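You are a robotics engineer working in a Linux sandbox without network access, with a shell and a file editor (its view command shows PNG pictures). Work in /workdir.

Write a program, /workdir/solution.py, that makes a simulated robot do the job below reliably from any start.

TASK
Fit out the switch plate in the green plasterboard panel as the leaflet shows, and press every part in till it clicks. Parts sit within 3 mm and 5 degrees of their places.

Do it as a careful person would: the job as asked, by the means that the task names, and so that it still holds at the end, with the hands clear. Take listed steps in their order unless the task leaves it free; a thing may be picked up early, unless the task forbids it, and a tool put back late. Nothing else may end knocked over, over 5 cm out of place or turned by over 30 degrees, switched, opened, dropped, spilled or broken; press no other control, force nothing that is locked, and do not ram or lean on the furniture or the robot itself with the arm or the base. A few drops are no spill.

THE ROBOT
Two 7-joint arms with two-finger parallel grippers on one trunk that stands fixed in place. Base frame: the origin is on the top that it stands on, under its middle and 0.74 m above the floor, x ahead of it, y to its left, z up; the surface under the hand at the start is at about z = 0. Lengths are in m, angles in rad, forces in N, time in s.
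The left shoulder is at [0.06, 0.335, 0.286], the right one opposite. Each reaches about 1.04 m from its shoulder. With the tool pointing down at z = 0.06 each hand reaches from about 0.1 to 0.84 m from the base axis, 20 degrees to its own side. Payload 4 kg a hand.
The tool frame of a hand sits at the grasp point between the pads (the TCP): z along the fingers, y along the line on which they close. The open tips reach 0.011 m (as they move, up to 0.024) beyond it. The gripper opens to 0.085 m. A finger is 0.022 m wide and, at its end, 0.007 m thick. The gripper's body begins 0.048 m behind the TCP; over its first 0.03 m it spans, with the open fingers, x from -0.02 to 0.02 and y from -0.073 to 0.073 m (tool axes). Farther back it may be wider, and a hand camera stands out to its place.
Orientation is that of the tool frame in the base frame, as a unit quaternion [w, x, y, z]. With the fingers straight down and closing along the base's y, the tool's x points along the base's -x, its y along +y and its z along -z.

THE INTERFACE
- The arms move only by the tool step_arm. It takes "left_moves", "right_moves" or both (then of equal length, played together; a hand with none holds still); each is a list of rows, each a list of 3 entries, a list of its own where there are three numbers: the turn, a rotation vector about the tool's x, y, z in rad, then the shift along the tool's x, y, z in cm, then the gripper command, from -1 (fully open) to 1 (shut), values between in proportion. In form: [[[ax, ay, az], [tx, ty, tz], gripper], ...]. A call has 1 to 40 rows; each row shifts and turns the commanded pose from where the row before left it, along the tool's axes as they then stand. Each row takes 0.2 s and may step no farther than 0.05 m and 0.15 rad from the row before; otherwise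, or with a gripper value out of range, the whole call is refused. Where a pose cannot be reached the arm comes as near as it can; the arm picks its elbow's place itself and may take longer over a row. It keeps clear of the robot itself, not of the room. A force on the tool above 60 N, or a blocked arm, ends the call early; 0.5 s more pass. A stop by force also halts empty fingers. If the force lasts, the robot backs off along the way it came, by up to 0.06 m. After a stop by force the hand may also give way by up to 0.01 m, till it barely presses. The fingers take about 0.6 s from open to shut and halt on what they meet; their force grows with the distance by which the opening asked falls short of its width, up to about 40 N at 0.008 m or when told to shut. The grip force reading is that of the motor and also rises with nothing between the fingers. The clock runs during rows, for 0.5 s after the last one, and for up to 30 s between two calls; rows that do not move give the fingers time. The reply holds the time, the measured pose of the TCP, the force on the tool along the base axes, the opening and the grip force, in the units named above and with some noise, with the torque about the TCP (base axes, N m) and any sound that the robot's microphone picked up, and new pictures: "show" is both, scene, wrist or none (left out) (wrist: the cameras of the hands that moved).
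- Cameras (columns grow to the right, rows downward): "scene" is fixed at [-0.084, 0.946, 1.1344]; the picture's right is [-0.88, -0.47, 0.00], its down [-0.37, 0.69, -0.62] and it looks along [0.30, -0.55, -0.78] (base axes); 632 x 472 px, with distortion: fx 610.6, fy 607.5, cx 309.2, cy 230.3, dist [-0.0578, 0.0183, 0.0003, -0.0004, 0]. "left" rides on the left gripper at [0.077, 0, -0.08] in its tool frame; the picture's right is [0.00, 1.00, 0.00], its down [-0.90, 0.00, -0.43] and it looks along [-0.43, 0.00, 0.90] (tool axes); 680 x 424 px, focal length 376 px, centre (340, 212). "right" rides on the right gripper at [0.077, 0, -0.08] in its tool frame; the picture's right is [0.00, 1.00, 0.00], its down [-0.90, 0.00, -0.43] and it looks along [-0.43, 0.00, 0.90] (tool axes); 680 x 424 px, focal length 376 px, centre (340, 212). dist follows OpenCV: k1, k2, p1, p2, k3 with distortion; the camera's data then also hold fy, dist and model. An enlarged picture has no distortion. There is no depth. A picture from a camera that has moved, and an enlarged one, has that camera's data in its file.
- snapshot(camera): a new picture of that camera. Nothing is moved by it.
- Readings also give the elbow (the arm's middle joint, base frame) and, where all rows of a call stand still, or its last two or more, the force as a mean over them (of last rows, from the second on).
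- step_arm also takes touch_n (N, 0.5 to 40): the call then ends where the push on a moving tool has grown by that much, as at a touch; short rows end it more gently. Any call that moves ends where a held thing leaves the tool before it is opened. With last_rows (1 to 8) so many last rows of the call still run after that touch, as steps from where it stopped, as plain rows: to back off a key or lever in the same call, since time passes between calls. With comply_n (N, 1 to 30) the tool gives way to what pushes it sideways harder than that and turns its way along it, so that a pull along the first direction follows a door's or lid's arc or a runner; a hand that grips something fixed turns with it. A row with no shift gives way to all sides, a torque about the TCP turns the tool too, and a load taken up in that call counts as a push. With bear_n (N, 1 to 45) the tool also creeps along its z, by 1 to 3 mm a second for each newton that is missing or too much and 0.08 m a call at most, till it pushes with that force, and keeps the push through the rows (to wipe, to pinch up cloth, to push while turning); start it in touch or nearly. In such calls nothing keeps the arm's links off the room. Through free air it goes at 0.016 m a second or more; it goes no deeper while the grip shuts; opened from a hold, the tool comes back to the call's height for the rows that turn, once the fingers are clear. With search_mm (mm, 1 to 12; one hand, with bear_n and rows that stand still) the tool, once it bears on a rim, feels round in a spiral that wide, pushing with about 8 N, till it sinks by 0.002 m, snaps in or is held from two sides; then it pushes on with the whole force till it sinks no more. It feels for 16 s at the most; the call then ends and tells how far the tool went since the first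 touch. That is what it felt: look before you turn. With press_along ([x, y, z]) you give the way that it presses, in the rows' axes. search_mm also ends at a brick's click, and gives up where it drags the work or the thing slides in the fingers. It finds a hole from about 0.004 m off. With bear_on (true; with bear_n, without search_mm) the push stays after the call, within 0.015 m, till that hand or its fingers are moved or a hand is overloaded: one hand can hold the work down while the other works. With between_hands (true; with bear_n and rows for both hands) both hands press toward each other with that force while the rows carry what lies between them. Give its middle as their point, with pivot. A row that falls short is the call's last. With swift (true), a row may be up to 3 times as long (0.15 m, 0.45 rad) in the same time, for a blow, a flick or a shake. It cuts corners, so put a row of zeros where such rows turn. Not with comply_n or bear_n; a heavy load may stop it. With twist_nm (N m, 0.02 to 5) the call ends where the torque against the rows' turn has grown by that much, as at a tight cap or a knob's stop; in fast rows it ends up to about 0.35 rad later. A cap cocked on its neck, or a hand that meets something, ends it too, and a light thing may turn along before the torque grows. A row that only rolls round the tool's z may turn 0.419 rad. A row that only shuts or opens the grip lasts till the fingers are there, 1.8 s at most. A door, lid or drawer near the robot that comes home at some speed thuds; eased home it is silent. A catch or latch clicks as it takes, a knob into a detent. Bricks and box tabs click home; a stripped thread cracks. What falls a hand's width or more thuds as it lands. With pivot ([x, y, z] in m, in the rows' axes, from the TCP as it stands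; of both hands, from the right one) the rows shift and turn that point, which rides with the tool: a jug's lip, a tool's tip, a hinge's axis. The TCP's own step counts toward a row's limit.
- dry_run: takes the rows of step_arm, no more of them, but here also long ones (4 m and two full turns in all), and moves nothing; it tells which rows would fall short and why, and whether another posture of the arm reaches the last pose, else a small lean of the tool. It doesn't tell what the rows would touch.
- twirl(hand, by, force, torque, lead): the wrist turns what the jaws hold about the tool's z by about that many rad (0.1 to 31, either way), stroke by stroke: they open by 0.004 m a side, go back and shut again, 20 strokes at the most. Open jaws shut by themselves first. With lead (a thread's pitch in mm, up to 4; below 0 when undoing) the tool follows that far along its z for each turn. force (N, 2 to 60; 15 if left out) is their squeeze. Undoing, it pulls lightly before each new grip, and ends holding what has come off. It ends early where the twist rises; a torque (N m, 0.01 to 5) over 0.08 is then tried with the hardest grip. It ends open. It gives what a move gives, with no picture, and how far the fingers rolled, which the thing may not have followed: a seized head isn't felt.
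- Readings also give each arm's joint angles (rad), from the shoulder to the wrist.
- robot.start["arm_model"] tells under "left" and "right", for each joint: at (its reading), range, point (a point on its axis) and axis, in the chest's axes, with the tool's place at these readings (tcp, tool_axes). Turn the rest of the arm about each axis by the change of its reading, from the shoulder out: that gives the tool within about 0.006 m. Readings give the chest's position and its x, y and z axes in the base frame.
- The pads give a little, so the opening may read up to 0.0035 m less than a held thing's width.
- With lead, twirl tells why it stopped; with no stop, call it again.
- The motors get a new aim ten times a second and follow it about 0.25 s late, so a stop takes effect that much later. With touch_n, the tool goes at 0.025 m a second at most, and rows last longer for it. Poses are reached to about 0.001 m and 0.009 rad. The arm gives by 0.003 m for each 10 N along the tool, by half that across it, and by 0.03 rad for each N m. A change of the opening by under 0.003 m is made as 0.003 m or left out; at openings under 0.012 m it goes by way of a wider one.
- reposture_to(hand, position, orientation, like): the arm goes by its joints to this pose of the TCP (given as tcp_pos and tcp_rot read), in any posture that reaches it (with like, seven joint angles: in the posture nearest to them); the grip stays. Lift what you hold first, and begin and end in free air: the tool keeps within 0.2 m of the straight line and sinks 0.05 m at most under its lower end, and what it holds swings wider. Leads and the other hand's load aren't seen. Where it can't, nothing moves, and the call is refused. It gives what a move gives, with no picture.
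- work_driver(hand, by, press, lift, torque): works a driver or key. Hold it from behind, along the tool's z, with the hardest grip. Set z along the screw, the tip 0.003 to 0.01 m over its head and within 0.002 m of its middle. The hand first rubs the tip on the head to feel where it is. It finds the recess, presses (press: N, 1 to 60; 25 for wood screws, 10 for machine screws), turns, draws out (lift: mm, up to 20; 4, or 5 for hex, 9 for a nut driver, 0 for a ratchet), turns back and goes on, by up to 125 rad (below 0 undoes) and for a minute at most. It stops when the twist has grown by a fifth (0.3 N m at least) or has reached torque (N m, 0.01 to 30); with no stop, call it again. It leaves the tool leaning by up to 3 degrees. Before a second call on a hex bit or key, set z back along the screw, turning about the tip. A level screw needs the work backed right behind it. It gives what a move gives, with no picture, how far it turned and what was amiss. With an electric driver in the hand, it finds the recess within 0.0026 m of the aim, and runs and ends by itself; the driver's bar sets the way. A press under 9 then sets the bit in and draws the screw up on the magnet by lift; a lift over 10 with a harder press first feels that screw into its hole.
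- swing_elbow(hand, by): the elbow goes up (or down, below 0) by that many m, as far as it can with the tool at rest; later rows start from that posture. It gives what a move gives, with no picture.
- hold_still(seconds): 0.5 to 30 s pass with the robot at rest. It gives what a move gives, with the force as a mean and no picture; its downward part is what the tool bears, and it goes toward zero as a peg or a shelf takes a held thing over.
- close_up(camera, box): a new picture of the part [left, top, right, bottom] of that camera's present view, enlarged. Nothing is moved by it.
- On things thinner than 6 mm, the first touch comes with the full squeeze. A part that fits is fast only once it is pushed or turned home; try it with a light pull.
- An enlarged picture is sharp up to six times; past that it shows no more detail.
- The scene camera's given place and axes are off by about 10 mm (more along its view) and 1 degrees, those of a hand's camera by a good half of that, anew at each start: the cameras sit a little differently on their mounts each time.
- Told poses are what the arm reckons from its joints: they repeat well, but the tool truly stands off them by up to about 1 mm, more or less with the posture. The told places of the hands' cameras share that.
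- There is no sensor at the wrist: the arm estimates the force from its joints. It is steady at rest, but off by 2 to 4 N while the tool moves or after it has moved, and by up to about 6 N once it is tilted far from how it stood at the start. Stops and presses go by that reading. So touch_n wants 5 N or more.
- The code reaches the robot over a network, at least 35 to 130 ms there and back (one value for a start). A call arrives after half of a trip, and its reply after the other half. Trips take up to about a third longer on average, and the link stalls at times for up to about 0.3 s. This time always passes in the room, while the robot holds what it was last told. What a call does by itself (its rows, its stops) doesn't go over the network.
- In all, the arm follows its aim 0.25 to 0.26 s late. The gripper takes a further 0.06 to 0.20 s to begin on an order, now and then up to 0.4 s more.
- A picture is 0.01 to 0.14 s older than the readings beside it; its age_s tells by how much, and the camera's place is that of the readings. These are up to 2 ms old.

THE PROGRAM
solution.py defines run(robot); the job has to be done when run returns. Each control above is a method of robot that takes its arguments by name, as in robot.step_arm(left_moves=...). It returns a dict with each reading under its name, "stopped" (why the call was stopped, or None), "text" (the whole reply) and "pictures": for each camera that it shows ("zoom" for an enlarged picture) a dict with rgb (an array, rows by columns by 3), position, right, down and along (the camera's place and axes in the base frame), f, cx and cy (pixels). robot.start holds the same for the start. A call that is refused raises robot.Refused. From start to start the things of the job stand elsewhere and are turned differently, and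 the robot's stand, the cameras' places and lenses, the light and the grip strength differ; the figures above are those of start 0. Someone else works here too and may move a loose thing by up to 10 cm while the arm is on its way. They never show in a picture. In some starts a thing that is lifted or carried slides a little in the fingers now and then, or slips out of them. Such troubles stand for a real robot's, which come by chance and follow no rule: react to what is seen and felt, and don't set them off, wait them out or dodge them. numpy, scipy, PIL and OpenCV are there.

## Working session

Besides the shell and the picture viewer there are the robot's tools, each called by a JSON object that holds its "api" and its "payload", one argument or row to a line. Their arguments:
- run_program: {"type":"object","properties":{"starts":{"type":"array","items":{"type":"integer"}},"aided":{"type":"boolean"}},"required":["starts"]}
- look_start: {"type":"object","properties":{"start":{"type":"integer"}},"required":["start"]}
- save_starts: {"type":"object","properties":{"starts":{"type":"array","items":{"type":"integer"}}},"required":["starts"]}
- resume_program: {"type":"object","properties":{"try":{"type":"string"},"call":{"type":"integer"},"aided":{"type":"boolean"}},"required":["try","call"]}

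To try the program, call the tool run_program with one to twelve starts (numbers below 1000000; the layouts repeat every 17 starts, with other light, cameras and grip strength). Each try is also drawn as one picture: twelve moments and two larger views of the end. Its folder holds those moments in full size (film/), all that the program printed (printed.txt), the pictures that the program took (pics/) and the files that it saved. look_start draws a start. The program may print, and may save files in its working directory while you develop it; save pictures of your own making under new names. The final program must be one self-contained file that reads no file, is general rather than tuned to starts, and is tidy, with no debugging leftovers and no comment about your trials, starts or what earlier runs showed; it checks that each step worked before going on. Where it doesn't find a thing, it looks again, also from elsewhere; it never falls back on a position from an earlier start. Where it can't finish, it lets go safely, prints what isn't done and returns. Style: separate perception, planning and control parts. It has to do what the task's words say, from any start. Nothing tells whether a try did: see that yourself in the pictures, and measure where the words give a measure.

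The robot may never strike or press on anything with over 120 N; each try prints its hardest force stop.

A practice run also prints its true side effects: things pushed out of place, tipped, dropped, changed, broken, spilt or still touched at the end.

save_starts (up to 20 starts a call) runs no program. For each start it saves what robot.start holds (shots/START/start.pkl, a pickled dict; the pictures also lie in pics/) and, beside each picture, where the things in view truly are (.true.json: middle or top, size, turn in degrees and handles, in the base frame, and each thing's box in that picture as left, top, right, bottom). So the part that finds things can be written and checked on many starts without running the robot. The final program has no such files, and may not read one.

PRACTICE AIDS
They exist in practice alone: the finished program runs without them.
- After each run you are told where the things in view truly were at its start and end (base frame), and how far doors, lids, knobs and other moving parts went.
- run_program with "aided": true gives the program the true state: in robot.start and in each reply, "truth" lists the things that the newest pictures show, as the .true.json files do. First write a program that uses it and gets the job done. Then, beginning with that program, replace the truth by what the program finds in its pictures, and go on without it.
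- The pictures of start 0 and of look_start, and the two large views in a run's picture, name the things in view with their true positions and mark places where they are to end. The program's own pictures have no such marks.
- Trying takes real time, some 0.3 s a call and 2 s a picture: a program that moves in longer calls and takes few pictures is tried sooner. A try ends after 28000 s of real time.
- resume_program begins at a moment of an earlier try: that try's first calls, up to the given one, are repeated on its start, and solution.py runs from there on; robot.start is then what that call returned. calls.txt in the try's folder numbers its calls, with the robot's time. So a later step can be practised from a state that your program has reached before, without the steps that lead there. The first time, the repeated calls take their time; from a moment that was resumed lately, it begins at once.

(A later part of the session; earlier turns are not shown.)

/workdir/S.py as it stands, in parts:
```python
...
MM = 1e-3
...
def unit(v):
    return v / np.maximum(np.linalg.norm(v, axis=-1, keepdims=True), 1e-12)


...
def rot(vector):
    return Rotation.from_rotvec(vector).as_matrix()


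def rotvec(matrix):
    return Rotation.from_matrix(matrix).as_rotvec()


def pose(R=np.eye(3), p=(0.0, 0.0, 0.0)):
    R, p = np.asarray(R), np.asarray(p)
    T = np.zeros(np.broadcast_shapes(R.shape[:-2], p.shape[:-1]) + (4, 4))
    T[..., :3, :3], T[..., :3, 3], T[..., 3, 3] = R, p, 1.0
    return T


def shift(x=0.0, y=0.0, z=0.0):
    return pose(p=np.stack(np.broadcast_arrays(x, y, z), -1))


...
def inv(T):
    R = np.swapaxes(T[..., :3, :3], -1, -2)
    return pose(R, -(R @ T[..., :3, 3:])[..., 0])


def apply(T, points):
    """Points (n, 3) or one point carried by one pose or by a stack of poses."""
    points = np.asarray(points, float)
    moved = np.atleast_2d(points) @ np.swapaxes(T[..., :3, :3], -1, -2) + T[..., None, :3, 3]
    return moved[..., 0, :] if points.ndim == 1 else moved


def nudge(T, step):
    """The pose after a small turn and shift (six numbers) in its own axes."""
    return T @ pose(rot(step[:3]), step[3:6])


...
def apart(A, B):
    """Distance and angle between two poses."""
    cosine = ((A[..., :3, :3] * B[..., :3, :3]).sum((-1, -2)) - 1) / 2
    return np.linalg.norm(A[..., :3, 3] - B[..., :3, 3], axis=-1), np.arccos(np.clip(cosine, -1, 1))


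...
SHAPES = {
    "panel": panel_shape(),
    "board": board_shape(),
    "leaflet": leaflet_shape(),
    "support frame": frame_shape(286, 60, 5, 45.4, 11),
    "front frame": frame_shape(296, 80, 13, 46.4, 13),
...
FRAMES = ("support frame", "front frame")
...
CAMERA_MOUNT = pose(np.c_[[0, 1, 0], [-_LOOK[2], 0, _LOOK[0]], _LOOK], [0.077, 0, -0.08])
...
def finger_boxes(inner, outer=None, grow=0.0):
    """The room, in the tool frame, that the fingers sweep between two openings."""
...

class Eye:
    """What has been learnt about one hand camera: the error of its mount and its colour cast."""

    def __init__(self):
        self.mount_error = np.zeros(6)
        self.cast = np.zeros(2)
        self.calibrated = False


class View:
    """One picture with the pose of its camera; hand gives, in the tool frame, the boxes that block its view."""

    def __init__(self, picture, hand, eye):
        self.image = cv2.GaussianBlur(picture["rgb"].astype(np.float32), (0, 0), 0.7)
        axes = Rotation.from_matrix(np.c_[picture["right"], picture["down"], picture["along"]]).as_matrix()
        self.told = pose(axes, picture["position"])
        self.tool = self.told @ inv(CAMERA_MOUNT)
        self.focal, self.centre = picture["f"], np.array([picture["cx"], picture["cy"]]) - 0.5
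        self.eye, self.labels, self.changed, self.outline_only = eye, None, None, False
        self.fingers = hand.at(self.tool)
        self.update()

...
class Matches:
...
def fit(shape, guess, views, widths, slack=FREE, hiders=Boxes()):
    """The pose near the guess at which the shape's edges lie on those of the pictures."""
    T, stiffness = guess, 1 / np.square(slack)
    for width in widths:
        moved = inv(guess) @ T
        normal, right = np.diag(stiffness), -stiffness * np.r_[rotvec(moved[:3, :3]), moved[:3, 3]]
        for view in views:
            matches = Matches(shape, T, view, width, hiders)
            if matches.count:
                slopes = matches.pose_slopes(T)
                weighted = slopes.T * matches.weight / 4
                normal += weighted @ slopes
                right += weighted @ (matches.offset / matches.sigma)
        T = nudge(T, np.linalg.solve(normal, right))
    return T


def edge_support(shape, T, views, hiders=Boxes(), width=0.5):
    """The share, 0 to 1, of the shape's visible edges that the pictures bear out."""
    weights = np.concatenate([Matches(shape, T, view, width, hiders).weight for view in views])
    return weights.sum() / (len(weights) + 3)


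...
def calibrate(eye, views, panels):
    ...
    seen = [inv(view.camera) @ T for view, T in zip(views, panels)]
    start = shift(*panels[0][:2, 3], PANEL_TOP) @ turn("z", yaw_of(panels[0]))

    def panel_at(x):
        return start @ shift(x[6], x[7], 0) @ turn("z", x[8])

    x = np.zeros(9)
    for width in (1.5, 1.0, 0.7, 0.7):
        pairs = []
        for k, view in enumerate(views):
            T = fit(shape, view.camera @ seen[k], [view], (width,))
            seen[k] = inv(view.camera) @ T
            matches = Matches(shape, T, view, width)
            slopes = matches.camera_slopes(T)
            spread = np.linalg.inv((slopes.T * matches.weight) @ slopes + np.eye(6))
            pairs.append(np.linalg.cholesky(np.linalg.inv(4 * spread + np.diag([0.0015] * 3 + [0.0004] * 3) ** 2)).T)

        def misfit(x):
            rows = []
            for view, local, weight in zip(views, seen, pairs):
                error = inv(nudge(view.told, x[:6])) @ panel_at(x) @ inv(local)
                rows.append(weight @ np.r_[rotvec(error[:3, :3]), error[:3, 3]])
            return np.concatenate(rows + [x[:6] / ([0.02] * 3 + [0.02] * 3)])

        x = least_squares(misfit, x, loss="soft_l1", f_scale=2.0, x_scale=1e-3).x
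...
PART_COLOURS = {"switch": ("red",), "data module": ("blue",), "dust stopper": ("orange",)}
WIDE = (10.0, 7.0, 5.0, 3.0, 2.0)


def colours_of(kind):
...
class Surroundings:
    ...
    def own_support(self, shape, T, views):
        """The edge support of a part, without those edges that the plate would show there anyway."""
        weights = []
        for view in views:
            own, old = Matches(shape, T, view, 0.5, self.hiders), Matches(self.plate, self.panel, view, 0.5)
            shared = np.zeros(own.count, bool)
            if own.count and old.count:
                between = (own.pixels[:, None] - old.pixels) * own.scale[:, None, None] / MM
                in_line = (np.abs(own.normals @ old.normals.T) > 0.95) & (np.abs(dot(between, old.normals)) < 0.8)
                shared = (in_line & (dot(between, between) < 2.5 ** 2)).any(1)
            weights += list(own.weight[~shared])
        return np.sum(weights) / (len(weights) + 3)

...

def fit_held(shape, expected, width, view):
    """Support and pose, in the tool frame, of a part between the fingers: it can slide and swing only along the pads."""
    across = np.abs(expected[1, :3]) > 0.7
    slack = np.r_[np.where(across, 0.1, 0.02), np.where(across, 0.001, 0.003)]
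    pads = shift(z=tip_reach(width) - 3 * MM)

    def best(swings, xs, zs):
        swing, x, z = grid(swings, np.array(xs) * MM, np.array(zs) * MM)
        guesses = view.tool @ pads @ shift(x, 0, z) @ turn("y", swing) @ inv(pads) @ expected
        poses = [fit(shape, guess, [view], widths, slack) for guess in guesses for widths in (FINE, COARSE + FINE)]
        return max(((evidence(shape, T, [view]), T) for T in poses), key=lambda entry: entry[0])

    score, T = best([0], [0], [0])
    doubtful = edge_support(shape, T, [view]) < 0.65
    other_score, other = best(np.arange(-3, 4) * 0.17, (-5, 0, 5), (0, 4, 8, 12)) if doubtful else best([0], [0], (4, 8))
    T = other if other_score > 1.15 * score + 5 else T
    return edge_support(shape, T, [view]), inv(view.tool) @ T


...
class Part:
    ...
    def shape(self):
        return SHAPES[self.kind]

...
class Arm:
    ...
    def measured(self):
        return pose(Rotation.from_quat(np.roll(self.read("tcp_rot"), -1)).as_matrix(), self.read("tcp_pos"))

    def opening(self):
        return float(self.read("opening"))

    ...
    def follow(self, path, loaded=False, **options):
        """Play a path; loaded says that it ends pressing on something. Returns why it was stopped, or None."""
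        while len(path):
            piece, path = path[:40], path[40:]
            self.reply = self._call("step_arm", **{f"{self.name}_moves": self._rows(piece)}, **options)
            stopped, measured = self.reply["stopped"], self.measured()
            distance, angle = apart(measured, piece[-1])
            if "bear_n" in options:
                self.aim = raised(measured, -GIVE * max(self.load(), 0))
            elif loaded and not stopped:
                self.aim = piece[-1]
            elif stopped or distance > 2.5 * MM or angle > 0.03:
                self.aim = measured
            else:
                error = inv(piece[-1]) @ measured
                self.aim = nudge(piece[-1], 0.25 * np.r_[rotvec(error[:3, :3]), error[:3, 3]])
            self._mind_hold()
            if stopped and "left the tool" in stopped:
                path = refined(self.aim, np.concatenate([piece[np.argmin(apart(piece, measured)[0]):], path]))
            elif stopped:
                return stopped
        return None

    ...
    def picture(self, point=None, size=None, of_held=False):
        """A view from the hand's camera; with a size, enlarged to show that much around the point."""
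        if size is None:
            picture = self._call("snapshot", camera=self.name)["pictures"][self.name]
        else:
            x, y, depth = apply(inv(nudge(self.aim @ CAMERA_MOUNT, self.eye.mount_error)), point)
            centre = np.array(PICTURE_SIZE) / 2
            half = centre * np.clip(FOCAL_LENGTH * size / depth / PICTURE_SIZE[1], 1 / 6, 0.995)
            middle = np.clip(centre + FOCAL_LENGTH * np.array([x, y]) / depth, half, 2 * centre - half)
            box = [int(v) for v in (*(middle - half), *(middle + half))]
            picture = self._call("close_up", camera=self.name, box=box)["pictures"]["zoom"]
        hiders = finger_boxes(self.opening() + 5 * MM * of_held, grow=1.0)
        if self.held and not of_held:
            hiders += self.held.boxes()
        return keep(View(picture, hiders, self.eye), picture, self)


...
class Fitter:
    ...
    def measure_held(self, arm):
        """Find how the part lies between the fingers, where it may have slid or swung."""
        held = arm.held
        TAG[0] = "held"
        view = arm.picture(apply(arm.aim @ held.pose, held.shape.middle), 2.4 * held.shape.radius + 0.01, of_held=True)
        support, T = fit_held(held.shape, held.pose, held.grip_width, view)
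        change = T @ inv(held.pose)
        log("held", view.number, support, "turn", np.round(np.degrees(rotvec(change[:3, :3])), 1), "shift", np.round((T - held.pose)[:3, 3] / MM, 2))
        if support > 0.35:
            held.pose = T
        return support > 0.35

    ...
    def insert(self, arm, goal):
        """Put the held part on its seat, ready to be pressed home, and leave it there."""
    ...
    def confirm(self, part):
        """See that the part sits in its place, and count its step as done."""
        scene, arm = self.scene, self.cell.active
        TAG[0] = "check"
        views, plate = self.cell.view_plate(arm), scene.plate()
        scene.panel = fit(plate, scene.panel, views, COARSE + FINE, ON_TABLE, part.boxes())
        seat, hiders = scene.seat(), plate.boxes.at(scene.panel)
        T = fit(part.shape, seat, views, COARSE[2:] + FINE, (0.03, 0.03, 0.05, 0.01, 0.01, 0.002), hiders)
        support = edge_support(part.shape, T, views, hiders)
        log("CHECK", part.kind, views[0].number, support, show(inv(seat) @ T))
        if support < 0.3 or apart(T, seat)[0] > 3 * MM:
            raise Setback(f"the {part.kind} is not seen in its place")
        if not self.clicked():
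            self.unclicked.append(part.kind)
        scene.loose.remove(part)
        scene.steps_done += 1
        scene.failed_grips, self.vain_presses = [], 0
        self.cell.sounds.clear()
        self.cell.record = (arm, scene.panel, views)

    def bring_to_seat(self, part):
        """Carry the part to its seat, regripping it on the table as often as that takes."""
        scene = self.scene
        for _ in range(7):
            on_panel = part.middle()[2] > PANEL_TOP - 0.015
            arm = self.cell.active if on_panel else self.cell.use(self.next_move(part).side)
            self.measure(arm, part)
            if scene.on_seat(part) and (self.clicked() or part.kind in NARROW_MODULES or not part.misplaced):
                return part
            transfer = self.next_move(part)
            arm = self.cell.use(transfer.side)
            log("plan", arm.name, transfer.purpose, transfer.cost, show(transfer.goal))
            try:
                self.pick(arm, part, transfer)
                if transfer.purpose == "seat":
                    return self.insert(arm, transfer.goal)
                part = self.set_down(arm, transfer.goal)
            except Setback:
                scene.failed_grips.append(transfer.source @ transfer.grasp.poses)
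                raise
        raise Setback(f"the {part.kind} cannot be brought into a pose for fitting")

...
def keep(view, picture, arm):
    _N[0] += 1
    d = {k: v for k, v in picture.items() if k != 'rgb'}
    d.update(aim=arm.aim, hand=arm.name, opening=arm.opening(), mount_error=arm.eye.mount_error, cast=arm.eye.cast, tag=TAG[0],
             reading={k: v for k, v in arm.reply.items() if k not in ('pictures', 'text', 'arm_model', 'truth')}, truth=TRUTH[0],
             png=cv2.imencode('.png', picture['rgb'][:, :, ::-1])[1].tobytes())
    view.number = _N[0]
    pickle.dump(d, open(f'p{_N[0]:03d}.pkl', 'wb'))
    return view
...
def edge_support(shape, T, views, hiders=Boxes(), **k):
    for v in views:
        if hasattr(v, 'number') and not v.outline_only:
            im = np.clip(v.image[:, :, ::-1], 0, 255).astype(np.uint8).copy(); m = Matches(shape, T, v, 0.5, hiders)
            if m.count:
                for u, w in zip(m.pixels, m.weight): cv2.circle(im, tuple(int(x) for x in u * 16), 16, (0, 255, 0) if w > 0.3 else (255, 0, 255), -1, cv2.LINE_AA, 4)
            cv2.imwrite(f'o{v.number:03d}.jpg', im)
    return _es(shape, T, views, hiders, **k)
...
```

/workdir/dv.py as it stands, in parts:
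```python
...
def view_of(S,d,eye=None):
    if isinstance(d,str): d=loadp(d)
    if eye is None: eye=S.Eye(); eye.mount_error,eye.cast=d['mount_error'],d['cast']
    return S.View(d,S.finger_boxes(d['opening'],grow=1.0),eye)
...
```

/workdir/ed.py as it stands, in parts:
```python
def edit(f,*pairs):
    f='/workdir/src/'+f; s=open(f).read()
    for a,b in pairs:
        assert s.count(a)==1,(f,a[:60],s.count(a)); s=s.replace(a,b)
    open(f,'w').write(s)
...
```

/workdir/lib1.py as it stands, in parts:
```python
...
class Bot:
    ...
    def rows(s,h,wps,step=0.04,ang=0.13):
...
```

```bash
cd /workdir; grep -E "STEP 7|plan|SETBACK|set down" runs/022_start123/log.txt | awk '/STEP 7/{f=1} f' | cut -c1-120 | tail -48; sed -n 1,409p src/d2_grasps.py
```

```text
==== STEP 7 rocker 1261.9
plan left seat 1.9446 p[356.  139.1  66.6] yaw 17.6 z[-0. -0.]+1.00
SETBACK the rocker does not go into its seat 1356.8 p[356.  138.7 113.9] yaw 17.8 z[-1.5 -0.1]-1.00
  set down [0.4, -0.0, 2.7]
==== STEP 7 rocker 1373.1
plan right seat 2.1826 p[355.9 138.3  67. ] yaw 17.6 z[0. 0.]+1.00
SETBACK the rocker did not click 1452.5 p[353.8 137.6 135.2] yaw 17.4 z[0.1 0. ]-1.00
==== STEP 7 rocker 1456.2
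plan left seat 2.616 p[376.1 143.8  67. ] yaw 17.4 z[0. 0.]+1.00
SETBACK the rocker does not go into its seat 1544.4 p[374.8 145.4 114.1] yaw 16.2 z[ 1.  -0.4]-1.00
  set down [-0.1, -0.2, 6.8]
==== STEP 7 rocker 1556.0
plan left seat 3.35 p[376.9 145.3  67. ] yaw 17.6 z[0. 0.]+1.00
SETBACK the rocker does not go into its seat 1638.3 p[373.  144.4 113.1] yaw 16.3 z[0.5 0.3]-1.00
  set down [-0.5, -0.3, 5.5]
==== STEP 7 rocker 1783.6
plan left seat 3.7607 p[376.7 144.9  67. ] yaw 17.6 z[0. 0.]+1.00
SETBACK the rocker does not go into its seat 1903.9 p[379.  148.5 113.7] yaw 17.0 z[ 0.2 -1.9]-1.00
  set down [0.2, 0.6, 5.8]
==== STEP 7 rocker 1915.7
plan left seat 5.2483 p[376.3 146.1  67. ] yaw 17.8 z[0. 0.]+1.00
SETBACK the rocker does not go into its seat 1999.0 p[369.2 145.3 113.2] yaw 16.7 z[ 0. -0.]-1.00
  set down [-0.1, -0.9, 7.9]
==== STEP 7 rocker 2010.6
SETBACK the rocker is no longer where it was 2016.8 p[363.3 154.5 190.7] yaw 60.0 z[-0.1  0. ]-1.00
==== STEP 7 rocker 2023.9
plan left seat 4.5029 p[376.3 146.5  67. ] yaw -162.1 z[0. 0.]+1.00
SETBACK the rocker does not go into its seat 2127.1 p[375.4 146.1 118.8] yaw -70.3 z[-0.1  2.9]-1.00
  set down [-0.1, -0.1, 6.3]
==== STEP 7 rocker 2409.2
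plan left seat 5.0653 p[376.2 146.7  67. ] yaw -162.0 z[0. 0.]+1.00
SETBACK the rocker does not go into its seat 2534.7 p[371.6 151.9 117.5] yaw -70.4 z[0.2 2.1]-1.00
  set down [-0.1, -0.3, 6.2]
==== STEP 7 rocker 2551.5
plan left seat 5.5551 p[374.4 147.8  67. ] yaw 18.1 z[0. 0.]+1.00
SETBACK the rocker does not go into its seat 2643.3 p[375.5 150.5 115.9] yaw -160.6 z[-4.7 -3.8]-0.99
  set down [-0.7, 0.3, 7.0]
==== STEP 7 rocker 2654.8
plan left seat 5.0275 p[374.3 148.7  67. ] yaw 18.3 z[0. 0.]+1.00
SETBACK the rocker does not go into its seat 2735.4 p[376.5 152.1 114. ] yaw 17.4 z[ 1.4 -1.4]-1.00
  set down [-0.1, -0.1, 5.1]
==== STEP 7 rocker 2748.2
plan left seat 6.144 p[374.4 150.1  67. ] yaw -161.5 z[0. 0.]+1.00
SETBACK the rocker does not go into its seat 2826.5 p[371.4 155.2 117.6] yaw -70.3 z[0.2 3.5]-1.00
  set down [-0.3, 0.2, 4.8]


# ======================================================================================
# Planning: the scene, grasps and places to set a part down
# ======================================================================================

TABLE = Boxes.spanning(-200, 900, -800, 800, -50, 0)
TABLE_BEYOND_LEAFLET, TABLE_HALF_WIDTH = 0.205, 0.60
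ROBOT_FEET = Boxes.spanning((-70, 55, -55, 55, 0, 900), (14, 106, 289, 381, 0, 340), (14, 106, -381, -289, 0, 340))
UNKNOWN_THING = Boxes.spanning(-28, 28, -28, 28, -14, 45)
FRAME_HOLDS = {"support frame": Boxes.spanning(-12.8, 12.8, -45, 45, -9, 0),
               "front frame": Boxes.spanning(-45, 45, -40, 40, -13, 0)}
PRESS_OPENINGS = {"socket": 36 * MM, "aerial module": 16 * MM, "data module": 20 * MM, "dimmer": 14 * MM,
                  "round-hole cover": 16 * MM, "square-hole cover": 20 * MM, "dimmer cover": 16 * MM}


def rest_height(kind):
    """How high over its seat a part may stand, well placed but not yet pressed."""
    return (16.5 if kind in NARROW_MODULES else 4.2 if kind in SUNK_MODULES else 2.8) * MM


class Part:
    def __init__(self, kind, T, grip_width=None):
        self.kind, self.pose, self.grip_width = kind, T, grip_width
        self.readings = {}      # evidence and pose for each kind that it may be
        self.times_moved, self.misplaced = 0, False

    @property
    def shape(self):
        return SHAPES[self.kind]

    def middle(self):
        return apply(self.pose, self.shape.middle)

    def boxes(self):
        return self.shape.boxes.at(self.pose)


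class Scene:
    """Where everything was last seen, and how many of the leaflet's steps are done."""

    def __init__(self):
        self.panel = self.leaflet = None
        self.boards, self.loose, self.unknown, self.failed_grips = [], [], [], []
        self.steps, self.steps_done = list(STEPS), 0

    def plate(self):
        return plate_shape(tuple(self.steps[:self.steps_done]))

    def seat(self):
        return self.panel @ shift(*self.steps[self.steps_done][1])

    def try_twin_seat(self):
        """A rocker latches on one of the two switches only; while both are free, aim for the other."""
        k = self.steps_done
        if self.to_fit()[:2] == ["rocker", "rocker"]:
            self.steps[k], self.steps[k + 1] = self.steps[k + 1], self.steps[k]

    def room_beside_seat(self):
        """A small shift away from the cover that shares the window, to get down past its edge."""
        kind, (x, _, z) = self.steps[self.steps_done]
        sides = [np.sign(x - seat[0]) for _, seat in self.steps[:self.steps_done] if abs(seat[0] - x) < 0.025 and seat[2] == z]
        return shift(1.5 * MM * sum(sides) * (kind not in NARROW_MODULES))

    def on_seat(self, part):
        """Whether a part stands on the next seat, ready to be pressed."""
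        local = inv(self.seat()) @ part.pose
        askew = 0.0 if part.shape.round else np.abs(wrap(yaw_of(local @ symmetries(part.kind)))).min()
        tight = 0.02 if part.kind in FRAMES else 0.1
        return (np.hypot(*local[:2, 3]) < 2 * MM and local[2, 3] < rest_height(part.kind) + 2.5 * MM
                and tilt_of(local) < 0.12 and askew < tight)

    def to_fit(self):
        return [kind for kind, _ in self.steps[self.steps_done:]]

    def parts(self, kind):
        return [part for part in self.loose if part.kind == kind]

    def missing(self):
        """The kinds of the parts still to fit whose places are not known."""
        return list(collections.Counter(self.to_fit()) - collections.Counter(part.kind for part in self.loose))

    def add_part(self, readings):
        """Take in a newly seen part. Look-alikes get the kinds that suit the evidence and the leaflet's counts best."""
        kind = next(iter(readings))
        new = Part(kind, readings[kind][1])
        new.readings = {other: entry for other, entry in readings.items() if entry[0] > 0.7 * readings[kind][0] or other == kind}
        parts, wanted = self.loose + [new], self.to_fit()
        table = np.array([[1000 + part.readings[k][0] if k in part.readings else 2000.0 * (k == part.kind) for k in wanted] for part in parts])
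        self.loose = []
        for row, column in zip(*linear_sum_assignment(table, maximize=True)):
            part, kind = parts[row], wanted[column]
            if table[row, column]:
                if kind != part.kind:
                    part.kind, part.pose = kind, part.readings[kind][1]
                self.loose.append(part)

    def explains(self, point):
        """Whether a known part lies at this place."""
        probe = Boxes.spanning(-1, 1, -1, 1, -14, 30)
        return any(clearance(probe, shift(*point)[None], part.boxes())[0] < 3 * MM for part in self.loose)

    def off_work(self, point):
        """How far a place is from the boards and the panel."""
        areas = [(T, BOARD_HALF) for T in self.boards] + [(self.panel, SHAPES["panel"].boxes.halves[0, :2])]
        return min(np.linalg.norm(np.maximum(np.abs(apply(inv(T), point)[:2]) - half, 0)) for T, half in areas)

    def table_margin(self, points):
        """How far places lie inside the table's front and side edges."""
        x, y, _ = np.moveaxis(apply(inv(self.leaflet), points), -1, 0)
        return np.minimum(TABLE_BEYOND_LEAFLET - x, TABLE_HALF_WIDTH - np.abs(y))

    def open_table(self):
        """The map cells at which a part can be looked for: those on the table and not behind the leaflet."""
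        points = cell_points(np.argwhere(np.ones(MAP_SIZE)), 0.0)
        x, y, _ = apply(inv(self.leaflet), points).T
        return ((self.table_margin(points) > 0.015) & ((x < 0.01) | (np.abs(y) > 0.215))).reshape(MAP_SIZE)

    def ground(self):
        """The surfaces on which things lie."""
        return sum((SHAPES["board"].boxes.at(T) for T in self.boards), TABLE + PANEL_BLOCKS.at(self.panel))

    def part_boxes(self, without=None):
        """The fitted parts and the loose ones."""
        fitted = sum((SHAPES[kind].boxes.at(self.panel @ shift(*seat)) for kind, seat in self.steps[:self.steps_done]), Boxes())
        return sum((part.boxes() for part in self.loose if part is not without), fitted)

    def things(self, without=None):
        """Everything on the ground that a hand has to keep clear of."""
        boxes = ROBOT_FEET + SHAPES["leaflet"].boxes.at(self.leaflet) + self.part_boxes(without)
        return sum((UNKNOWN_THING.at(shift(*point)) for point in self.unknown), boxes)

    def surroundings(self, without=None):
        parts = self.part_boxes(without)
        return Surroundings(parts + PANEL_BLOCKS.at(self.panel), parts + self.ground(), self.plate(), self.panel, self.seat())

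    def obstacles(self):
        if self.panel is None or self.leaflet is None:
            return ROBOT_FEET + Boxes.spanning((0, 900, -800, 800, -50, 95), (570, 900, -330, 330, 0, 290))
        return self.ground() + self.things()


def symmetries(kind):
    count = 12 if SHAPES[kind].round else 4 if kind == "dimmer cover" else 2
    return turn("z", np.arange(count) * 2 * np.pi / count)


class Grasps:
    """Ways to hold a part: tool poses in the part's frame, with widths, room to open, and costs."""

    def __init__(self, poses, widths, rooms, costs):
        self.poses, self.widths, self.rooms, self.costs = poses, widths, rooms, costs

    def __getitem__(self, index):
        return Grasps(self.poses[index], self.widths[index], self.rooms[index], self.costs[index])

    @property
    def openings(self):
        return np.minimum(self.widths + 2 * self.rooms, FULL_OPENING)


def lack(value, wanted):
    return np.maximum(1 - value / wanted, 0)


@functools.cache
def grasps_on(kind):
    """All grasps on two opposite faces of the part that give the pads enough to hold."""
    shape, found = SHAPES[kind], []
    holds = FRAME_HOLDS.get(kind, shape.boxes)
    for (box, half), across in itertools.product(zip(holds.poses, holds.halves), (0, 1)):
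        width, along = 2 * half[across], half[1 - across]
        if not 0.012 < width < 0.082 or half[2] < 3 * MM or (shape.round and across == 0):
            continue
        angle, flip, side, depth = grid(np.radians(np.arange(-180, 180, 10)), (0, np.pi), np.arange(-6, 7, 3) * MM,
                                        np.r_[-4.5:4:1.0, 4.5:13:2.0] * MM)
        tips = turn("z", (1 - across) * np.pi / 2) @ FINGERS_DOWN @ turn("y", angle) @ shift(side, 0, depth) @ turn("z", flip)
        face = np.zeros((121, 3))
        face[:, 1 - across], face[:, 2] = grid(np.linspace(-1, 1, 11) * min(along, 4 * MM if shape.round else 1) * 10 / 11,
                                               np.linspace(-1, 1, 11) * half[2] * 10 / 11)
        on_pad = apply(inv(tips), face)
        covered = np.clip((FINGER_WIDTH / 2 - np.abs(on_pad[..., 0])) / (2 * MM) + 0.5, 0, 1) * np.clip(0.5 - on_pad[..., 2] / MM, 0, 1)
        area = covered.mean(1) * np.ptp(face[:, 1 - across]) * np.ptp(face[:, 2]) * 1.21 / MM ** 2
        bite = (-on_pad[..., 2] * (covered > 0.5)).max(1) / MM
        poses = box @ tips @ shift(z=-tip_reach(width))
        free = clearance(hand_boxes(width + 1.2 * MM), poses, shape.boxes, 2 * MM) > 0.5 * MM
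        off_middle = np.abs(apply(inv(poses), shape.middle)[:, 0]) / MM
        costs = (3 * lack(area, 50) + 1.5 * lack(area, 130) + 1.2 * lack(bite, 9) + 1.0 * lack(bite, 18)
                 + 0.03 * off_middle + 0.02 * np.abs(side) / MM)
        costs += 0.5 * (width < 2 * holds.halves[:, across].max() - MM and not shape.round)
        good = free & (area > 22) & (bite > 3.2)
        for room, extra in ((5 * MM, 0.0), (2.5 * MM, 0.5)):
            found.append((poses[good], np.full(good.sum(), width), np.full(good.sum(), room), costs[good] + extra))
    return Grasps(*map(np.concatenate, zip(*found)))


def rough_grasps(part):
    """Grasps from above on whatever the fingers meet, for a part that lies too badly for a grasp on its faces."""
    shape, T = part.shape, part.pose
    leans = np.concatenate([turn("y", [0.0, -0.4, 0.4]), turn("x", [-0.3, 0.3])])
    lying = T[:3, np.abs(T[2, :3]).argmin()]
    heading, lean, side, bite = grid(np.arctan2(lying[1], lying[0]) + np.arange(24) * np.pi / 12, np.arange(len(leans)),
                                     np.arange(-12, 13, 4) * MM, np.array([5, 7.5, 10, 14, 19]) * MM)
    tips = inv(T) @ shift(*part.middle()) @ turn("z", heading) @ FINGERS_DOWN @ leans[lean] @ shift(side)
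    x, y, z = np.moveaxis(apply(inv(tips), shape.points[::2]), -1, 0)
    between = np.abs(x) < FINGER_WIDTH / 2
    depth = np.where(between, z, 1).min(1) + bite
    between &= z < depth[:, None]
    low, high = np.where(between, y, 1).min(1), np.where(between, y, -1).max(1)
    widths = np.ceil((high - low) / (3 * MM)) * 3 * MM
    pinched = [np.where(between & (np.abs(y - end[:, None]) < 1.5 * MM), x, np.nan) for end in (low, high)]
    good = (widths > 8 * MM) & (widths < 0.078)
    first, second = (np.array([np.nanmin(xs[good], 1), np.nanmax(xs[good], 1)]) for xs in pinched)
    askew = np.maximum(np.maximum(first[0] - second[1], second[0] - first[1]), 0) / widths[good]
    tips = (tips @ shift(0, (low + high) / 2, depth))[good]
    poses = tips @ shift(z=-np.interp(widths[good], OPENINGS, TIP_REACH))
    costs = 4 * askew + 2 * lack(bite[good], 19 * MM) + 80 * np.abs(side[good]) + 0.5 * (lean[good] > 0)
    return Grasps(poses, widths[good], np.full(len(costs), 3 * MM), costs)


def lean_of(T):
    return np.pi - tilt_of(T)


def posture_costs(side, tools):
    """What speaks against each tool pose for the arm; infinite where it is out of reach."""
    margin = np.minimum(reach_margin(side, tools), reach_margin(side, raised(tools @ shift(z=-0.04), 0.02)) + 0.03)
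    margin = np.minimum(margin, posture(side, raised(tools, 0.09))[..., 3] - ELBOW_RANGE[0])
    costs = 4 * np.maximum(0.35 - margin, 0) + 1.2 * lean_of(tools) ** 2
    return np.where((margin > 0.08) & (lean_of(tools) < 1.2), costs, np.inf)


def room_costs(tools, grasps, ground, things, wanted=6 * MM):
    """What speaks against each tool pose for want of room; infinite where the hand would touch something."""
    costs = np.full(len(tools), np.inf)
    sizes = np.c_[grasps.widths, grasps.openings]
    for size in np.unique(sizes, axis=0):
        hand, index = hand_boxes(*size), np.flatnonzero((sizes == size).all(1))
        floor = clearance(hand, tools[index], ground, 2 * MM)
        index, floor = index[floor > 0.8 * MM], floor[floor > 0.8 * MM]
        gap = np.minimum(*(clearance(hand, T, things, wanted) for T in (tools[index], tools[index] @ shift(z=-0.02))))
        body = clearance(HAND_BODY, tools[index], ground + things, 0.015)
        cost = 2 * (1 - gap / wanted) ** 2 + 0.8 * (1 - floor / (2 * MM)) + 2 * (1 - body / 0.015)
        costs[index] = np.where((gap > 0.15 * wanted) & (body > 4 * MM), cost, np.inf)
    return costs


def best_copies(side, T, kind, grasps, ground, things, wanted=6 * MM):
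    """For each grasp, its least cost on a part at T, and the look-alike pose of the part that gives it."""
    copies = T @ symmetries(kind)
    which, copy_index = grid(np.arange(len(grasps.costs)), np.arange(len(copies)))
    tools = copies[copy_index] @ grasps.poses[which]
    costs = posture_costs(side, tools) + 0.1 * np.abs(posture(side, tools)[:, 6])
    near = np.isfinite(costs)
    costs[near] += room_costs(tools[near], grasps[which[near]], ground, things, wanted)
    costs = costs.reshape(-1, len(copies))
    return costs.min(1), copies[costs.argmin(1)]


class Transfer:
    """One pick and place: the part's pose when taken, the grasp, and the part's pose when put down."""

    def __init__(self, cost, side, source, grasp, goal, purpose):
        self.cost, self.side, self.source, self.grasp, self.goal = cost, side, source, grasp, goal
        self.purpose = purpose      # "seat", "turn" or "free"


def pick_costs(scene, part, side, grasps):
    """What speaks against taking a loose part by each grasp, and the look-alike pose of the part for it."""
    costs, sources = best_copies(side, part.pose, part.kind, grasps, scene.ground(), scene.things(part))
    for tool in scene.failed_grips:
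        distance, angle = apart(sources @ grasps.poses, tool)
        costs += 2.0 * (distance < 0.004) * (angle < 0.15) + 1.0 * (distance < 0.015) * (angle < 0.5)
    return costs + grasps.costs, sources


def seat_costs(scene, side):
    """The grasps that let an arm put the next part on its seat, with their costs and seat poses."""
    kind = scene.to_fit()[0]
    grasps = grasps_on(kind)
    grasps = grasps[(lean_of(grasps.poses) < 0.4) & (grasps.rooms < 3 * MM)]
    short = (9.0 if kind in NARROW_MODULES else 3.0 if kind in SUNK_MODULES else 0.0) * MM
    parts_off = copy.copy(scene)
    parts_off.loose = [part for part in scene.loose if part.kind != kind]
    costs, goals = best_copies(side, raised(scene.seat(), short), kind, grasps, scene.ground(), parts_off.things(), 2.5 * MM)
    good = np.isfinite(costs)
    return grasps[good], (costs + 6 * lean_of(grasps.poses))[good], raised(goals[good], -short)


def plan_fitting(scene, part, side):
    """The best transfer of a part straight onto its seat by one arm, or None."""
    grasps, costs, goals = seat_costs(scene, side)
    plans = []
    for room, extra in ((5 * MM, 0.0), (2.5 * MM, 0.5)) if len(costs) else ():
        grasps = Grasps(grasps.poses, grasps.widths, np.full(len(costs), room), grasps.costs)
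        picks, sources = pick_costs(scene, part, side, grasps)
        total = costs + picks + extra
        k = total.argmin()
        plans.append(Transfer(total[k], side, sources[k], grasps[k], goals[k], "seat"))
    return min((plan for plan in plans if np.isfinite(plan.cost)), key=lambda plan: plan.cost, default=None)


def free_spots(scene, part, sides, count=10):
    """Level places with room for the part, which the arms reach with ease; the nearest first."""
    x, y = grid(np.arange(0.16, 0.57, 0.015), np.arange(-0.48, 0.49, 0.015))
    spots, radius = shift(x, y, 0 * x), np.hypot(*part.shape.corners.T[:2]).max() if part.kind in FRAMES else part.shape.radius
    level = np.ones(len(x), bool)
    for board in scene.boards:
        outside = (np.abs(apply(inv(board), spots[:, :3, 3])[:, :2]) - BOARD_HALF).max(1)
        spots[outside < 0, 2, 3] = BOARD_TOP
        level &= (outside < -min(radius, 0.05)) | (outside > min(radius, 0.05) + 0.01)
    size = min(radius, 0.05) / MM
    room = clearance(Boxes.spanning(-size, size, -size, size, 2, 60), spots, scene.things(part) + SHAPES["panel"].boxes.at(scene.panel), 0.05)
    ease = np.min([reach_margin(side, raised(spots, 0.05) @ turn("z", np.arctan2(y - 0.335 * side, x - 0.06)) @ FINGERS_DOWN)
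                   for side in sides], axis=0)
    costs = 2 * np.linalg.norm(spots[:, :3, 3] - part.middle(), axis=1) + 30 * (0.05 - room) + 4 * np.maximum(0.5 - ease, 0)
    costs += 3 * lack(scene.table_margin(spots[:, :3, 3]), 0.26)
    costs[~level | (room < 0.012) | (ease < 0.2)] = np.inf
    chosen = []
    while len(chosen) < count and np.isfinite(costs.min()):
        k = costs.argmin()
        chosen.append((costs[k], spots[k]))
        costs[np.hypot(x - x[k], y - y[k]) < 0.05] = np.inf
    return chosen


def resting_pose(shape, T):
    """The part turned as at T, with its middle over the origin and its foot at z = 0."""
    return shift(*-apply(T, shape.middle)[:2], -apply(T, shape.corners)[:, 2].min()) @ T


def raising_costs(scene, part, side, goals):
    """What speaks against taking the part aslant, to turn it up, from each of these poses."""
    toward = goals[:, :3, 0 if goals[0, 2, 2] < -0.7 else 2]
    heading = turn("z", np.arctan2(toward[:, 1], toward[:, 0]))
    slant = pose(p=apply(goals, part.shape.middle)) @ heading @ turn("y", np.pi / 4) @ FINGERS_DOWN @ shift(z=-0.025)
    tools = np.stack([slant, slant @ turn("z", np.pi)])
    costs = posture_costs(side, tools)
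    near = np.isfinite(costs)
    costs[near] += 3 * lack(clearance(hand_boxes(0.06), tools[near], scene.things(part) + PANEL_BLOCKS.at(scene.panel), 0.015), 0.015)
    return costs.min(0)


def plan_setting_down(scene, part, side, fitting_side, tilt):
    """The best transfer that leaves a part in a free place: upright (tilt 0), on its side, or as it lies (tilt None)."""
    rest = resting_pose(part.shape, part.pose if tilt is None else turn("y", tilt))
    grasps, spots = rough_grasps(part) if tilt is None else grasps_on(part.kind), free_spots(scene, part, {side, fitting_side})
    grasps = grasps[lean_of(rest @ grasps.poses) < 1.2]
    grasps = grasps[np.isfinite(room_costs(rest @ grasps.poses, grasps, TABLE, Boxes()))]
    if not spots or not len(grasps.costs):
        return None
    ground, things = scene.ground(), scene.things(part)
    spot_costs, places = map(np.array, zip(*spots))
    goals = (places[:, None] @ turn("z", np.arange(24) * np.pi / 12) @ rest).reshape(-1, 4, 4)
    goal_costs = np.repeat(spot_costs, 24) + (raising_costs(scene, part, fitting_side, goals) if tilt_of(rest) > 0.7 else 0)
    goal_costs[clearance(part.shape.boxes, raised(goals, 4 * MM), ground + things, MM) < -2 * MM] = np.inf

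    picks, sources = pick_costs(scene, part, side, grasps)
    order = np.argsort(picks + 1.2 * lean_of(rest @ grasps.poses) ** 2)
    _, first = np.unique(np.round(grasps.poses[order, :3, :3], 2).reshape(-1, 9) + 0.0, axis=0, return_index=True)
    which, goal = grid(order[np.sort(first)][:24], np.arange(len(goals)))
    tools = goals[goal] @ grasps.poses[which]
    wrist_travel = np.abs(posture(side, tools) - posture(side, sources[which] @ grasps.poses[which]))[:, 4:].sum(1)
    costs = picks[which] + goal_costs[goal] + posture_costs(side, tools) + 0.15 * wrist_travel
    best = np.argsort(costs)[:1500]
    total = costs[best] + room_costs(tools[best], grasps[which[best]], ground, things)
    k = best[total.argmin()]
    transfer = Transfer(total.min(), side, sources[which[k]], grasps[which[k]], goals[goal[k]], "free" if tilt is None else "turn")
    return transfer if np.isfinite(transfer.cost) else None


def plan_next_move(scene, part):
    """The transfer that brings a part onto its seat, or best nearer to it; None if there is none."""
    own = 1 if part.middle()[1] > 0 else -1
    handicap = {own: 0.0, -own: 1.5}
    options, fitting = [], {}
    for side in handicap:
        grasps, costs, _ = seat_costs(scene, side)
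        fitting[side] = np.min(costs + grasps.costs, initial=20.0) + handicap[side]
        if plan := plan_fitting(scene, part, side):
            options.append((plan.cost + handicap[side], plan))
    fitter = min(fitting, key=fitting.get)
    upright, on_side = tilt_of(part.pose) < 0.7, abs(part.pose[2, 0]) > 0.85
    raising = (4.0 if np.ptp(part.shape.corners[:, 2]) > 0.03 else 6.0) + on_side * (4 * part.times_moved - 1)
    ways = [(0.0, 0.7 + 3 * part.times_moved * upright), *[(np.pi / 2, raising), (-np.pi / 2, raising)] * (not upright), (None, 14.0)]
    for (tilt, further), side in itertools.product(ways, handicap):
        least = fitting[fitter] + further + handicap[side]
        if all(cost > least + 1 for cost, _ in options) and (plan := plan_setting_down(scene, part, side, fitter, tilt)):
            options.append((least + plan.cost, plan))
    return min(options, key=lambda option: option[0], default=(0, None))[1]


def hover_height(shape, seat, obstacles):
    """The least height over its seat at which a part is well clear of everything."""
    heights = np.arange(0.004, 0.08, 0.002)
    return heights[np.argmax(clearance(shape.boxes, raised(seat, heights), obstacles) > 6 * MM)]


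def plan_press(scene, active_side, active_pose):
    """The arm that is to press the next part, and its tool pose on the part, in the seat's frame."""
    kind = scene.to_fit()[0]
    opening = PRESS_OPENINGS.get(kind, 0.0)
    tools = shift(z=np.arange(-0.001, 0.04, 0.0001) + tip_reach(opening)) @ FINGERS_DOWN
    contacts = symmetries(kind) @ tools[np.argmax(clearance(finger_boxes(opening), tools, SHAPES[kind].boxes) > 0)]
    tools = scene.seat() @ contacts
    costs = np.array([np.maximum(0.2 - reach_margin(side, raised(tools, 0.035)), 0.2 - reach_margin(side, tools)).clip(0) * 20
                      + (0.3 * apart(tools, active_pose)[1] if side == active_side else 1.5) for side in (1, -1)])
    arm, k = np.unravel_index(costs.argmin(), costs.shape)
    return (1, -1)[arm], contacts[k]
```

```bash
cd /workdir; cat src/a_geometry.py; grep -n "rotvec(" src/*.py | cut -c1-160
```

```text
"""Fit out the switch plate in the plasterboard panel, in the order of the leaflet.

The file has five parts: geometry, the shapes of the parts, perception, planning and control.
Poses are 4 x 4 matrices in the base frame; lengths are in m unless a table says mm.
"""
import collections
import contextlib
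import copy
import functools
import itertools
import re

import cv2
import numpy as np
from scipy.optimize import least_squares, linear_sum_assignment
from scipy.sparse import csr_matrix
from scipy.spatial.transform import Rotation

# ======================================================================================
# Geometry
# ======================================================================================

MM = 1e-3
UP = np.array([0.0, 0.0, 1.0])


def unit(v):
    return v / np.maximum(np.linalg.norm(v, axis=-1, keepdims=True), 1e-12)


def dot(a, b):
    return (a * b).sum(-1)


def wrap(angle):
    return (angle + np.pi) % (2 * np.pi) - np.pi


def rot(vector):
    return Rotation.from_rotvec(vector).as_matrix()


def rotvec(matrix):
    return Rotation.from_matrix(matrix).as_rotvec()


def pose(R=np.eye(3), p=(0.0, 0.0, 0.0)):
    R, p = np.asarray(R), np.asarray(p)
    T = np.zeros(np.broadcast_shapes(R.shape[:-2], p.shape[:-1]) + (4, 4))
    T[..., :3, :3], T[..., :3, 3], T[..., 3, 3] = R, p, 1.0
    return T


def shift(x=0.0, y=0.0, z=0.0):
    return pose(p=np.stack(np.broadcast_arrays(x, y, z), -1))


def turn(axis, angle):
    angle = np.asarray(angle, float)
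    vectors = angle.reshape(-1, 1) * np.eye(3)["xyz".index(axis)]
    return pose(rot(vectors).reshape(angle.shape + (3, 3)))


def inv(T):
    R = np.swapaxes(T[..., :3, :3], -1, -2)
    return pose(R, -(R @ T[..., :3, 3:])[..., 0])


def apply(T, points):
    """Points (n, 3) or one point carried by one pose or by a stack of poses."""
    points = np.asarray(points, float)
    moved = np.atleast_2d(points) @ np.swapaxes(T[..., :3, :3], -1, -2) + T[..., None, :3, 3]
    return moved[..., 0, :] if points.ndim == 1 else moved


def nudge(T, step):
    """The pose after a small turn and shift (six numbers) in its own axes."""
    return T @ pose(rot(step[:3]), step[3:6])


def raised(T, height):
    return shift(z=height) @ T


def yaw_of(T):
    return np.arctan2(T[..., 1, 0], T[..., 0, 0])


def tilt_of(T):
    return np.arccos(np.clip(T[..., 2, 2], -1, 1))


def apart(A, B):
    """Distance and angle between two poses."""
    cosine = ((A[..., :3, :3] * B[..., :3, :3]).sum((-1, -2)) - 1) / 2
    return np.linalg.norm(A[..., :3, 3] - B[..., :3, 3], axis=-1), np.arccos(np.clip(cosine, -1, 1))


def grid(*axes):
    """Every combination of the values, as one flat array for each axis."""
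    return [a.ravel() for a in np.meshgrid(*axes, indexing="ij")]


FINGERS_DOWN = turn("x", np.pi)
src/a_geometry.py:40:    return Rotation.from_rotvec(vector).as_matrix()
src/a_geometry.py:43:def rotvec(matrix):
src/a_geometry.py:44:    return Rotation.from_matrix(matrix).as_rotvec()
src/c1_edges.py:140:        normal, right = np.diag(stiffness), -stiffness * np.r_[rotvec(moved[:3, :3]), moved[:3, 3]]
src/c1_edges.py:197:                rows.append(weight @ np.r_[rotvec(error[:3, :3]), error[:3, 3]])
src/e_control.py:57:        return [[rotvec(T[:3, :3]).tolist(), (100 * T[:3, 3]).tolist(), grip] for T in steps]
src/e_control.py:74:                self.aim = nudge(piece[-1], 0.25 * np.r_[rotvec(error[:3, :3]), error[:3, 3]])
src/g_job.py:49:        log("held", view.number, support, "turn", np.round(np.degrees(rotvec(change[:3, :3])), 1), "shift", np.round((T - held.pose)[:3, 3] / MM
```

```bash
cd /workdir; export OMP_NUM_THREADS=1 OPENBLAS_NUM_THREADS=1
cat > /tmp/e3.py <<'E'
import sys; sys.path.insert(0,'/workdir')
from ed import *
edit('a_geometry.py',('''def raised(T, height):''','''def step_to(A, B):
    """The turn and shift (six numbers) that nudge one pose onto another."""
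    T = inv(A) @ B
    return np.r_[rotvec(T[:3, :3]), T[:3, 3]]


def raised(T, height):'''))
edit('c1_edges.py',
('''    """What has been learnt about one hand camera: the error of its mount and its colour cast."""

    def __init__(self):
        self.mount_error = np.zeros(6)
''','''    """What has been learnt about one hand camera: its mount as the robot tells it, the error of that, its colour cast."""

    def __init__(self):
        self.mount, self.pictures = CAMERA_MOUNT, 0
        self.mount_error = np.zeros(6)
'''),
('''        self.calibrated = False

''','''        self.calibrated = False

    def learn_mount(self, tool, picture):
        self.pictures += 1
        self.mount = nudge(self.mount, step_to(tool @ self.mount, told_pose(picture)) / self.pictures)

'''),
('''class Eye:''','''def told_pose(picture):
    axes = np.c_[picture["right"], picture["down"], picture["along"]]
    return pose(rot(rotvec(axes)), picture["position"])


class Eye:'''),
('''        axes = Rotation.from_matrix(np.c_[picture["right"], picture["down"], picture["along"]]).as_matrix()
        self.told = pose(axes, picture["position"])
        self.tool = self.told @ inv(CAMERA_MOUNT)
''','''        self.told = told_pose(picture)
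        self.tool = self.told @ inv(eye.mount)
'''),
('''        moved = inv(guess) @ T
        normal, right = np.diag(stiffness), -stiffness * np.r_[rotvec(moved[:3, :3]), moved[:3, 3]]
''','''        normal, right = np.diag(stiffness), -stiffness * step_to(guess, T)
'''),
('''            rows = []
            for view, local, weight in zip(views, seen, pairs):
                error = inv(nudge(view.told, x[:6])) @ panel_at(x) @ inv(local)
                rows.append(weight @ np.r_[rotvec(error[:3, :3]), error[:3, 3]])
            return np.concatenate(rows + [x[:6] / ([0.02] * 3 + [0.02] * 3)])
''','''            rows = [weight @ step_to(nudge(view.told, x[:6]), panel_at(x) @ inv(local))
                    for view, local, weight in zip(views, seen, weights)]
            return np.concatenate(rows + [x[:6] / 0.02])
'''),
('        pairs = []\n','        weights = []\n'),('            pairs.append(','            weights.append('))
edit('e_control.py',
('''                error = inv(piece[-1]) @ measured
                self.aim = nudge(piece[-1], 0.25 * np.r_[rotvec(error[:3, :3]), error[:3, 3]])
''','''                self.aim = nudge(piece[-1], 0.25 * step_to(piece[-1], measured))
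'''),
('nudge(self.aim @ CAMERA_MOUNT, self.eye.mount_error)','nudge(self.aim @ self.eye.mount, self.eye.mount_error)'),
('''        hiders = finger_boxes(self.opening() + 5''','''        self.eye.learn_mount(self.measured(), picture)
        hiders = finger_boxes(self.opening() + 5'''))
edit('c3_search.py',
('def fit_held(shape, expected, width, view):','def fit_held(kind, expected, width, view):'),
('''    across = np.abs(expected[1, :3]) > 0.7
''','''    shape, across = SHAPES[kind], np.abs(expected[1, :3]) > 0.7
'''),
('''    return edge_support(shape, T, [view]), inv(view.tool) @ T
''','''    nearer = unit(view.origin - apply(T, shape.middle)) * PAD_ILLUSION * (kind not in (*FRAMES, "knob"))
    return edge_support(shape, T, [view]), inv(view.tool) @ shift(*nearer) @ T
'''),
('WIDE = (10.0, 7.0, 5.0, 3.0, 2.0)\n','WIDE = (10.0, 7.0, 5.0, 3.0, 2.0)\nPAD_ILLUSION = 1.1 * MM     # a part whose edges sink into the pads looks smaller, and so that much farther off\n'))
edit('g_job.py',('fit_held(held.shape,','fit_held(held.kind,'),
('scene.failed_grips.append(transfer.source @ transfer.grasp.poses)','scene.failed_transfers.append(transfer)'),
('scene.failed_grips, self.vain','scene.failed_transfers, self.vain'))
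edit('d2_grasps.py',('self.unknown, self.failed_grips =','self.unknown, self.failed_transfers ='),
('''    for tool in scene.failed_grips:
        distance, angle = apart(sources @ grasps.poses, tool)
''','''    for failed in scene.failed_transfers:
        distance, angle = apart(sources @ grasps.poses, failed.source @ failed.grasp.poses)
'''),
('''    handicap = {own: 0.0, -own: 1.5}
''','''    failures = collections.Counter(failed.side for failed in scene.failed_transfers)
    handicap = {side: 1.5 * (side != own) + 2.0 * max(failures[side] - 1, 0) for side in (own, -own)}
'''))
edit('dev.py',("mount_error=arm.eye.mount_error, cast","mount=arm.eye.mount, mount_error=arm.eye.mount_error, cast"))
E
python3 /tmp/e3.py; sed -i "s/if eye is None: eye=S.Eye(); eye.mount_error,eye.cast=d\['mount_error'\],d\['cast'\]/if eye is None: eye=S.Eye(); eye.mount_error,eye.cast,eye.mount=d['mount_error'],d['cast'],d.get('mount',S.CAMERA_MOUNT); eye.calibrated=bool(np.any(eye.mount_error))/" dv.py; grep -n "if eye is None" dv.py; grep -n "failed_grips" src/*.py; python3 build.py solution.py dev; python3 build.py S.py dev;  python3 lint.py solution.py | grep -v "unused local" | head -4
grep -h -E "SETBACK|  short|failed grip|not measured" runs/022_start*/log.txt | cut -c1-110 | sort | awk '{$NF="";print}' | cut -c1-70 | sort | uniq -c | sort -rn | head -40; grep -A12 -B12 "socket did not click" runs/022_start126/log.txt | cut -c1-160
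```

```text
33:    if eye is None: eye=S.Eye(); eye.mount_error,eye.cast,eye.mount=d['mount_error'],d['cast'],d.get('mount',S.CAMERA_MOUNT); eye.calibrated=bool(np.any(eye.mount_error))
unused globals ['os']
unused methods/attrs []
unknown attrs ['PLAY', 'HALF', 'DIRECTIONS', 'STEP']
long lines 16
      1 short right None 0.0045 0.0059 time_s: 
      1 not measured socket 
      1 not measured rocker 
      1 SETBACK the switch slipped out of the fingers 771.1 p[463.4 360. 120.8
      1 SETBACK the switch is no longer where it was 613.9 p[253.9 360.1 47.5]
      1 SETBACK the switch is no longer where it was 444.3 p[438.7 356. 74.2] 
      1 SETBACK the socket is no longer where it was 380.1 p[173.3 193.6 143.3
      1 SETBACK the socket did not click 478.3 p[163.7 101.8 133.9] yaw 158.7 
      1 SETBACK the rocker slipped out of the fingers 1240.5 p[192.8 -21.9 128
      1 SETBACK the rocker is no longer where it was 993.3 p[ 305.6 -284.7 74.
      1 SETBACK the rocker is no longer where it was 2016.8 p[363.3 154.5 190.
      1 SETBACK the rocker does not go into its seat 2826.5 p[371.4 155.2 117.
      1 SETBACK the rocker does not go into its seat 2735.4 p[376.5 152.1 114.
      1 SETBACK the rocker does not go into its seat 2643.3 p[375.5 150.5 115.
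      1 SETBACK the rocker does not go into its seat 2534.7 p[371.6 151.9 117.
      1 SETBACK the rocker does not go into its seat 2127.1 p[375.4 146.1 118.
      1 SETBACK the rocker does not go into its seat 1999.0 p[369.2 145.3 113.
      1 SETBACK the rocker does not go into its seat 1903.9 p[379. 148.5 113.7
      1 SETBACK the rocker does not go into its seat 1638.3 p[373. 144.4 113.1
      1 SETBACK the rocker does not go into its seat 1544.4 p[374.8 145.4 114.
      1 SETBACK the rocker does not go into its seat 1356.8 p[356. 138.7 113.9
      1 SETBACK the rocker did not click 995.8 p[322.6 104.9 135.3] yaw -0.2 z
      1 SETBACK the rocker did not click 1452.5 p[353.8 137.6 135.2] yaw 17.4 
      1 SETBACK the rocker did not click 1367.8 p[305.6 97.1 135. ] yaw 12.0 z
      1 SETBACK the rocker did not click 1135.2 p[317.2 -66.4 135.3] yaw -9.5 
      1 SETBACK the rocker did not click 1025.7 p[320.8 -3.7 135.3] yaw -15.2 
      1 SETBACK the rocker did not click 1010.0 p[322.6 105.8 135. ] yaw -0.3 
      1 SETBACK the dimmer slipped out of the fingers 932.8 p[338.3 325. 78.8]
      1 SETBACK the dimmer slipped out of the fingers 1112.6 p[504.3 393. 78.1
      1 SETBACK the data module slipped out of the fingers 1030.0 p[470.6 319.
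      1 SETBACK the aerial module is no longer where it was 755.0 p[558.6 391.
  reposture right True [0.754, 1.126, -1.178, 1.117, 0.763, 1.271, 1.95]
hover 62 0.9088 [-0.6, 0.1, -0.2] lean 6 w 0.0446 0.005
held 63 0.8957 turn [-0.4, 0.1, 0.7] shift [-1.24, 0.7, 0.18]
  reposture right True [1.258, 1.1, -0.202, 0.77, 0.106, 1.377, -1.168]
plate 64 0.7902 [-0.06, 0.31, 0.04] 0.0425
held 65 0.8315 turn [0.4, 0.3, 0.4] shift [0.2, -0.17, -0.16]
plate 66 0.7952 [-0.08, 0.24, -0.16] 0.0261
  touch [0.16, 0.42, 1.66] 0.7
  pushed [0.18, 0.58, 1.48] 10.5
plate 67 0.8075 [0.02, -0.08, 0.17] 0.0305
  press right from 1.4 to -1.5 load 51 []
    call 258 step_arm 477.1 stopped in row 3 (right hand): the held thing left the tool; the comma 
SETBACK the socket did not click 478.3 p[163.7 101.8 133.9] yaw 158.7 z[ 0.  -0.1]-1.00
==== STEP 1 socket 483.1
measured socket 69 225 p[163.3 101.7  61.1] yaw -21.5 z[-0.2 -0.1]+1.00 0.4
plate 71 0.8182 [0.05, 0.54, -0.51] -0.006
    call 283 step_arm 514.0  snap
  press right from 1.5 to -3.4 load 40 ['snap']
    call 284 step_arm 516.6 stopped in row 7 (right hand): the held thing left the tool; the comma 
CHECK socket 72 0.8375 p[ 0.1 -0.5  0.2] yaw 0.1 z[0.2 1.5]+1.00
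==== STEP 2 switch 523.4
measured switch 74 175 p[358.2 340.2  19.7] yaw 158.3 z[ 54.7 -16.6]+0.06 0.3
plan left turn 3.9718 p[445. 435.  34.] yaw 75.0 z[0. 0.]+1.00
hover 76 0.7496 [-0.2, 0.3, 0.2] lean 27 w 0.0446 0.005
held 77 0.7448 turn [0.3, 0.1, 0.4] shift [-1.03, 0.05, 0.81]
```

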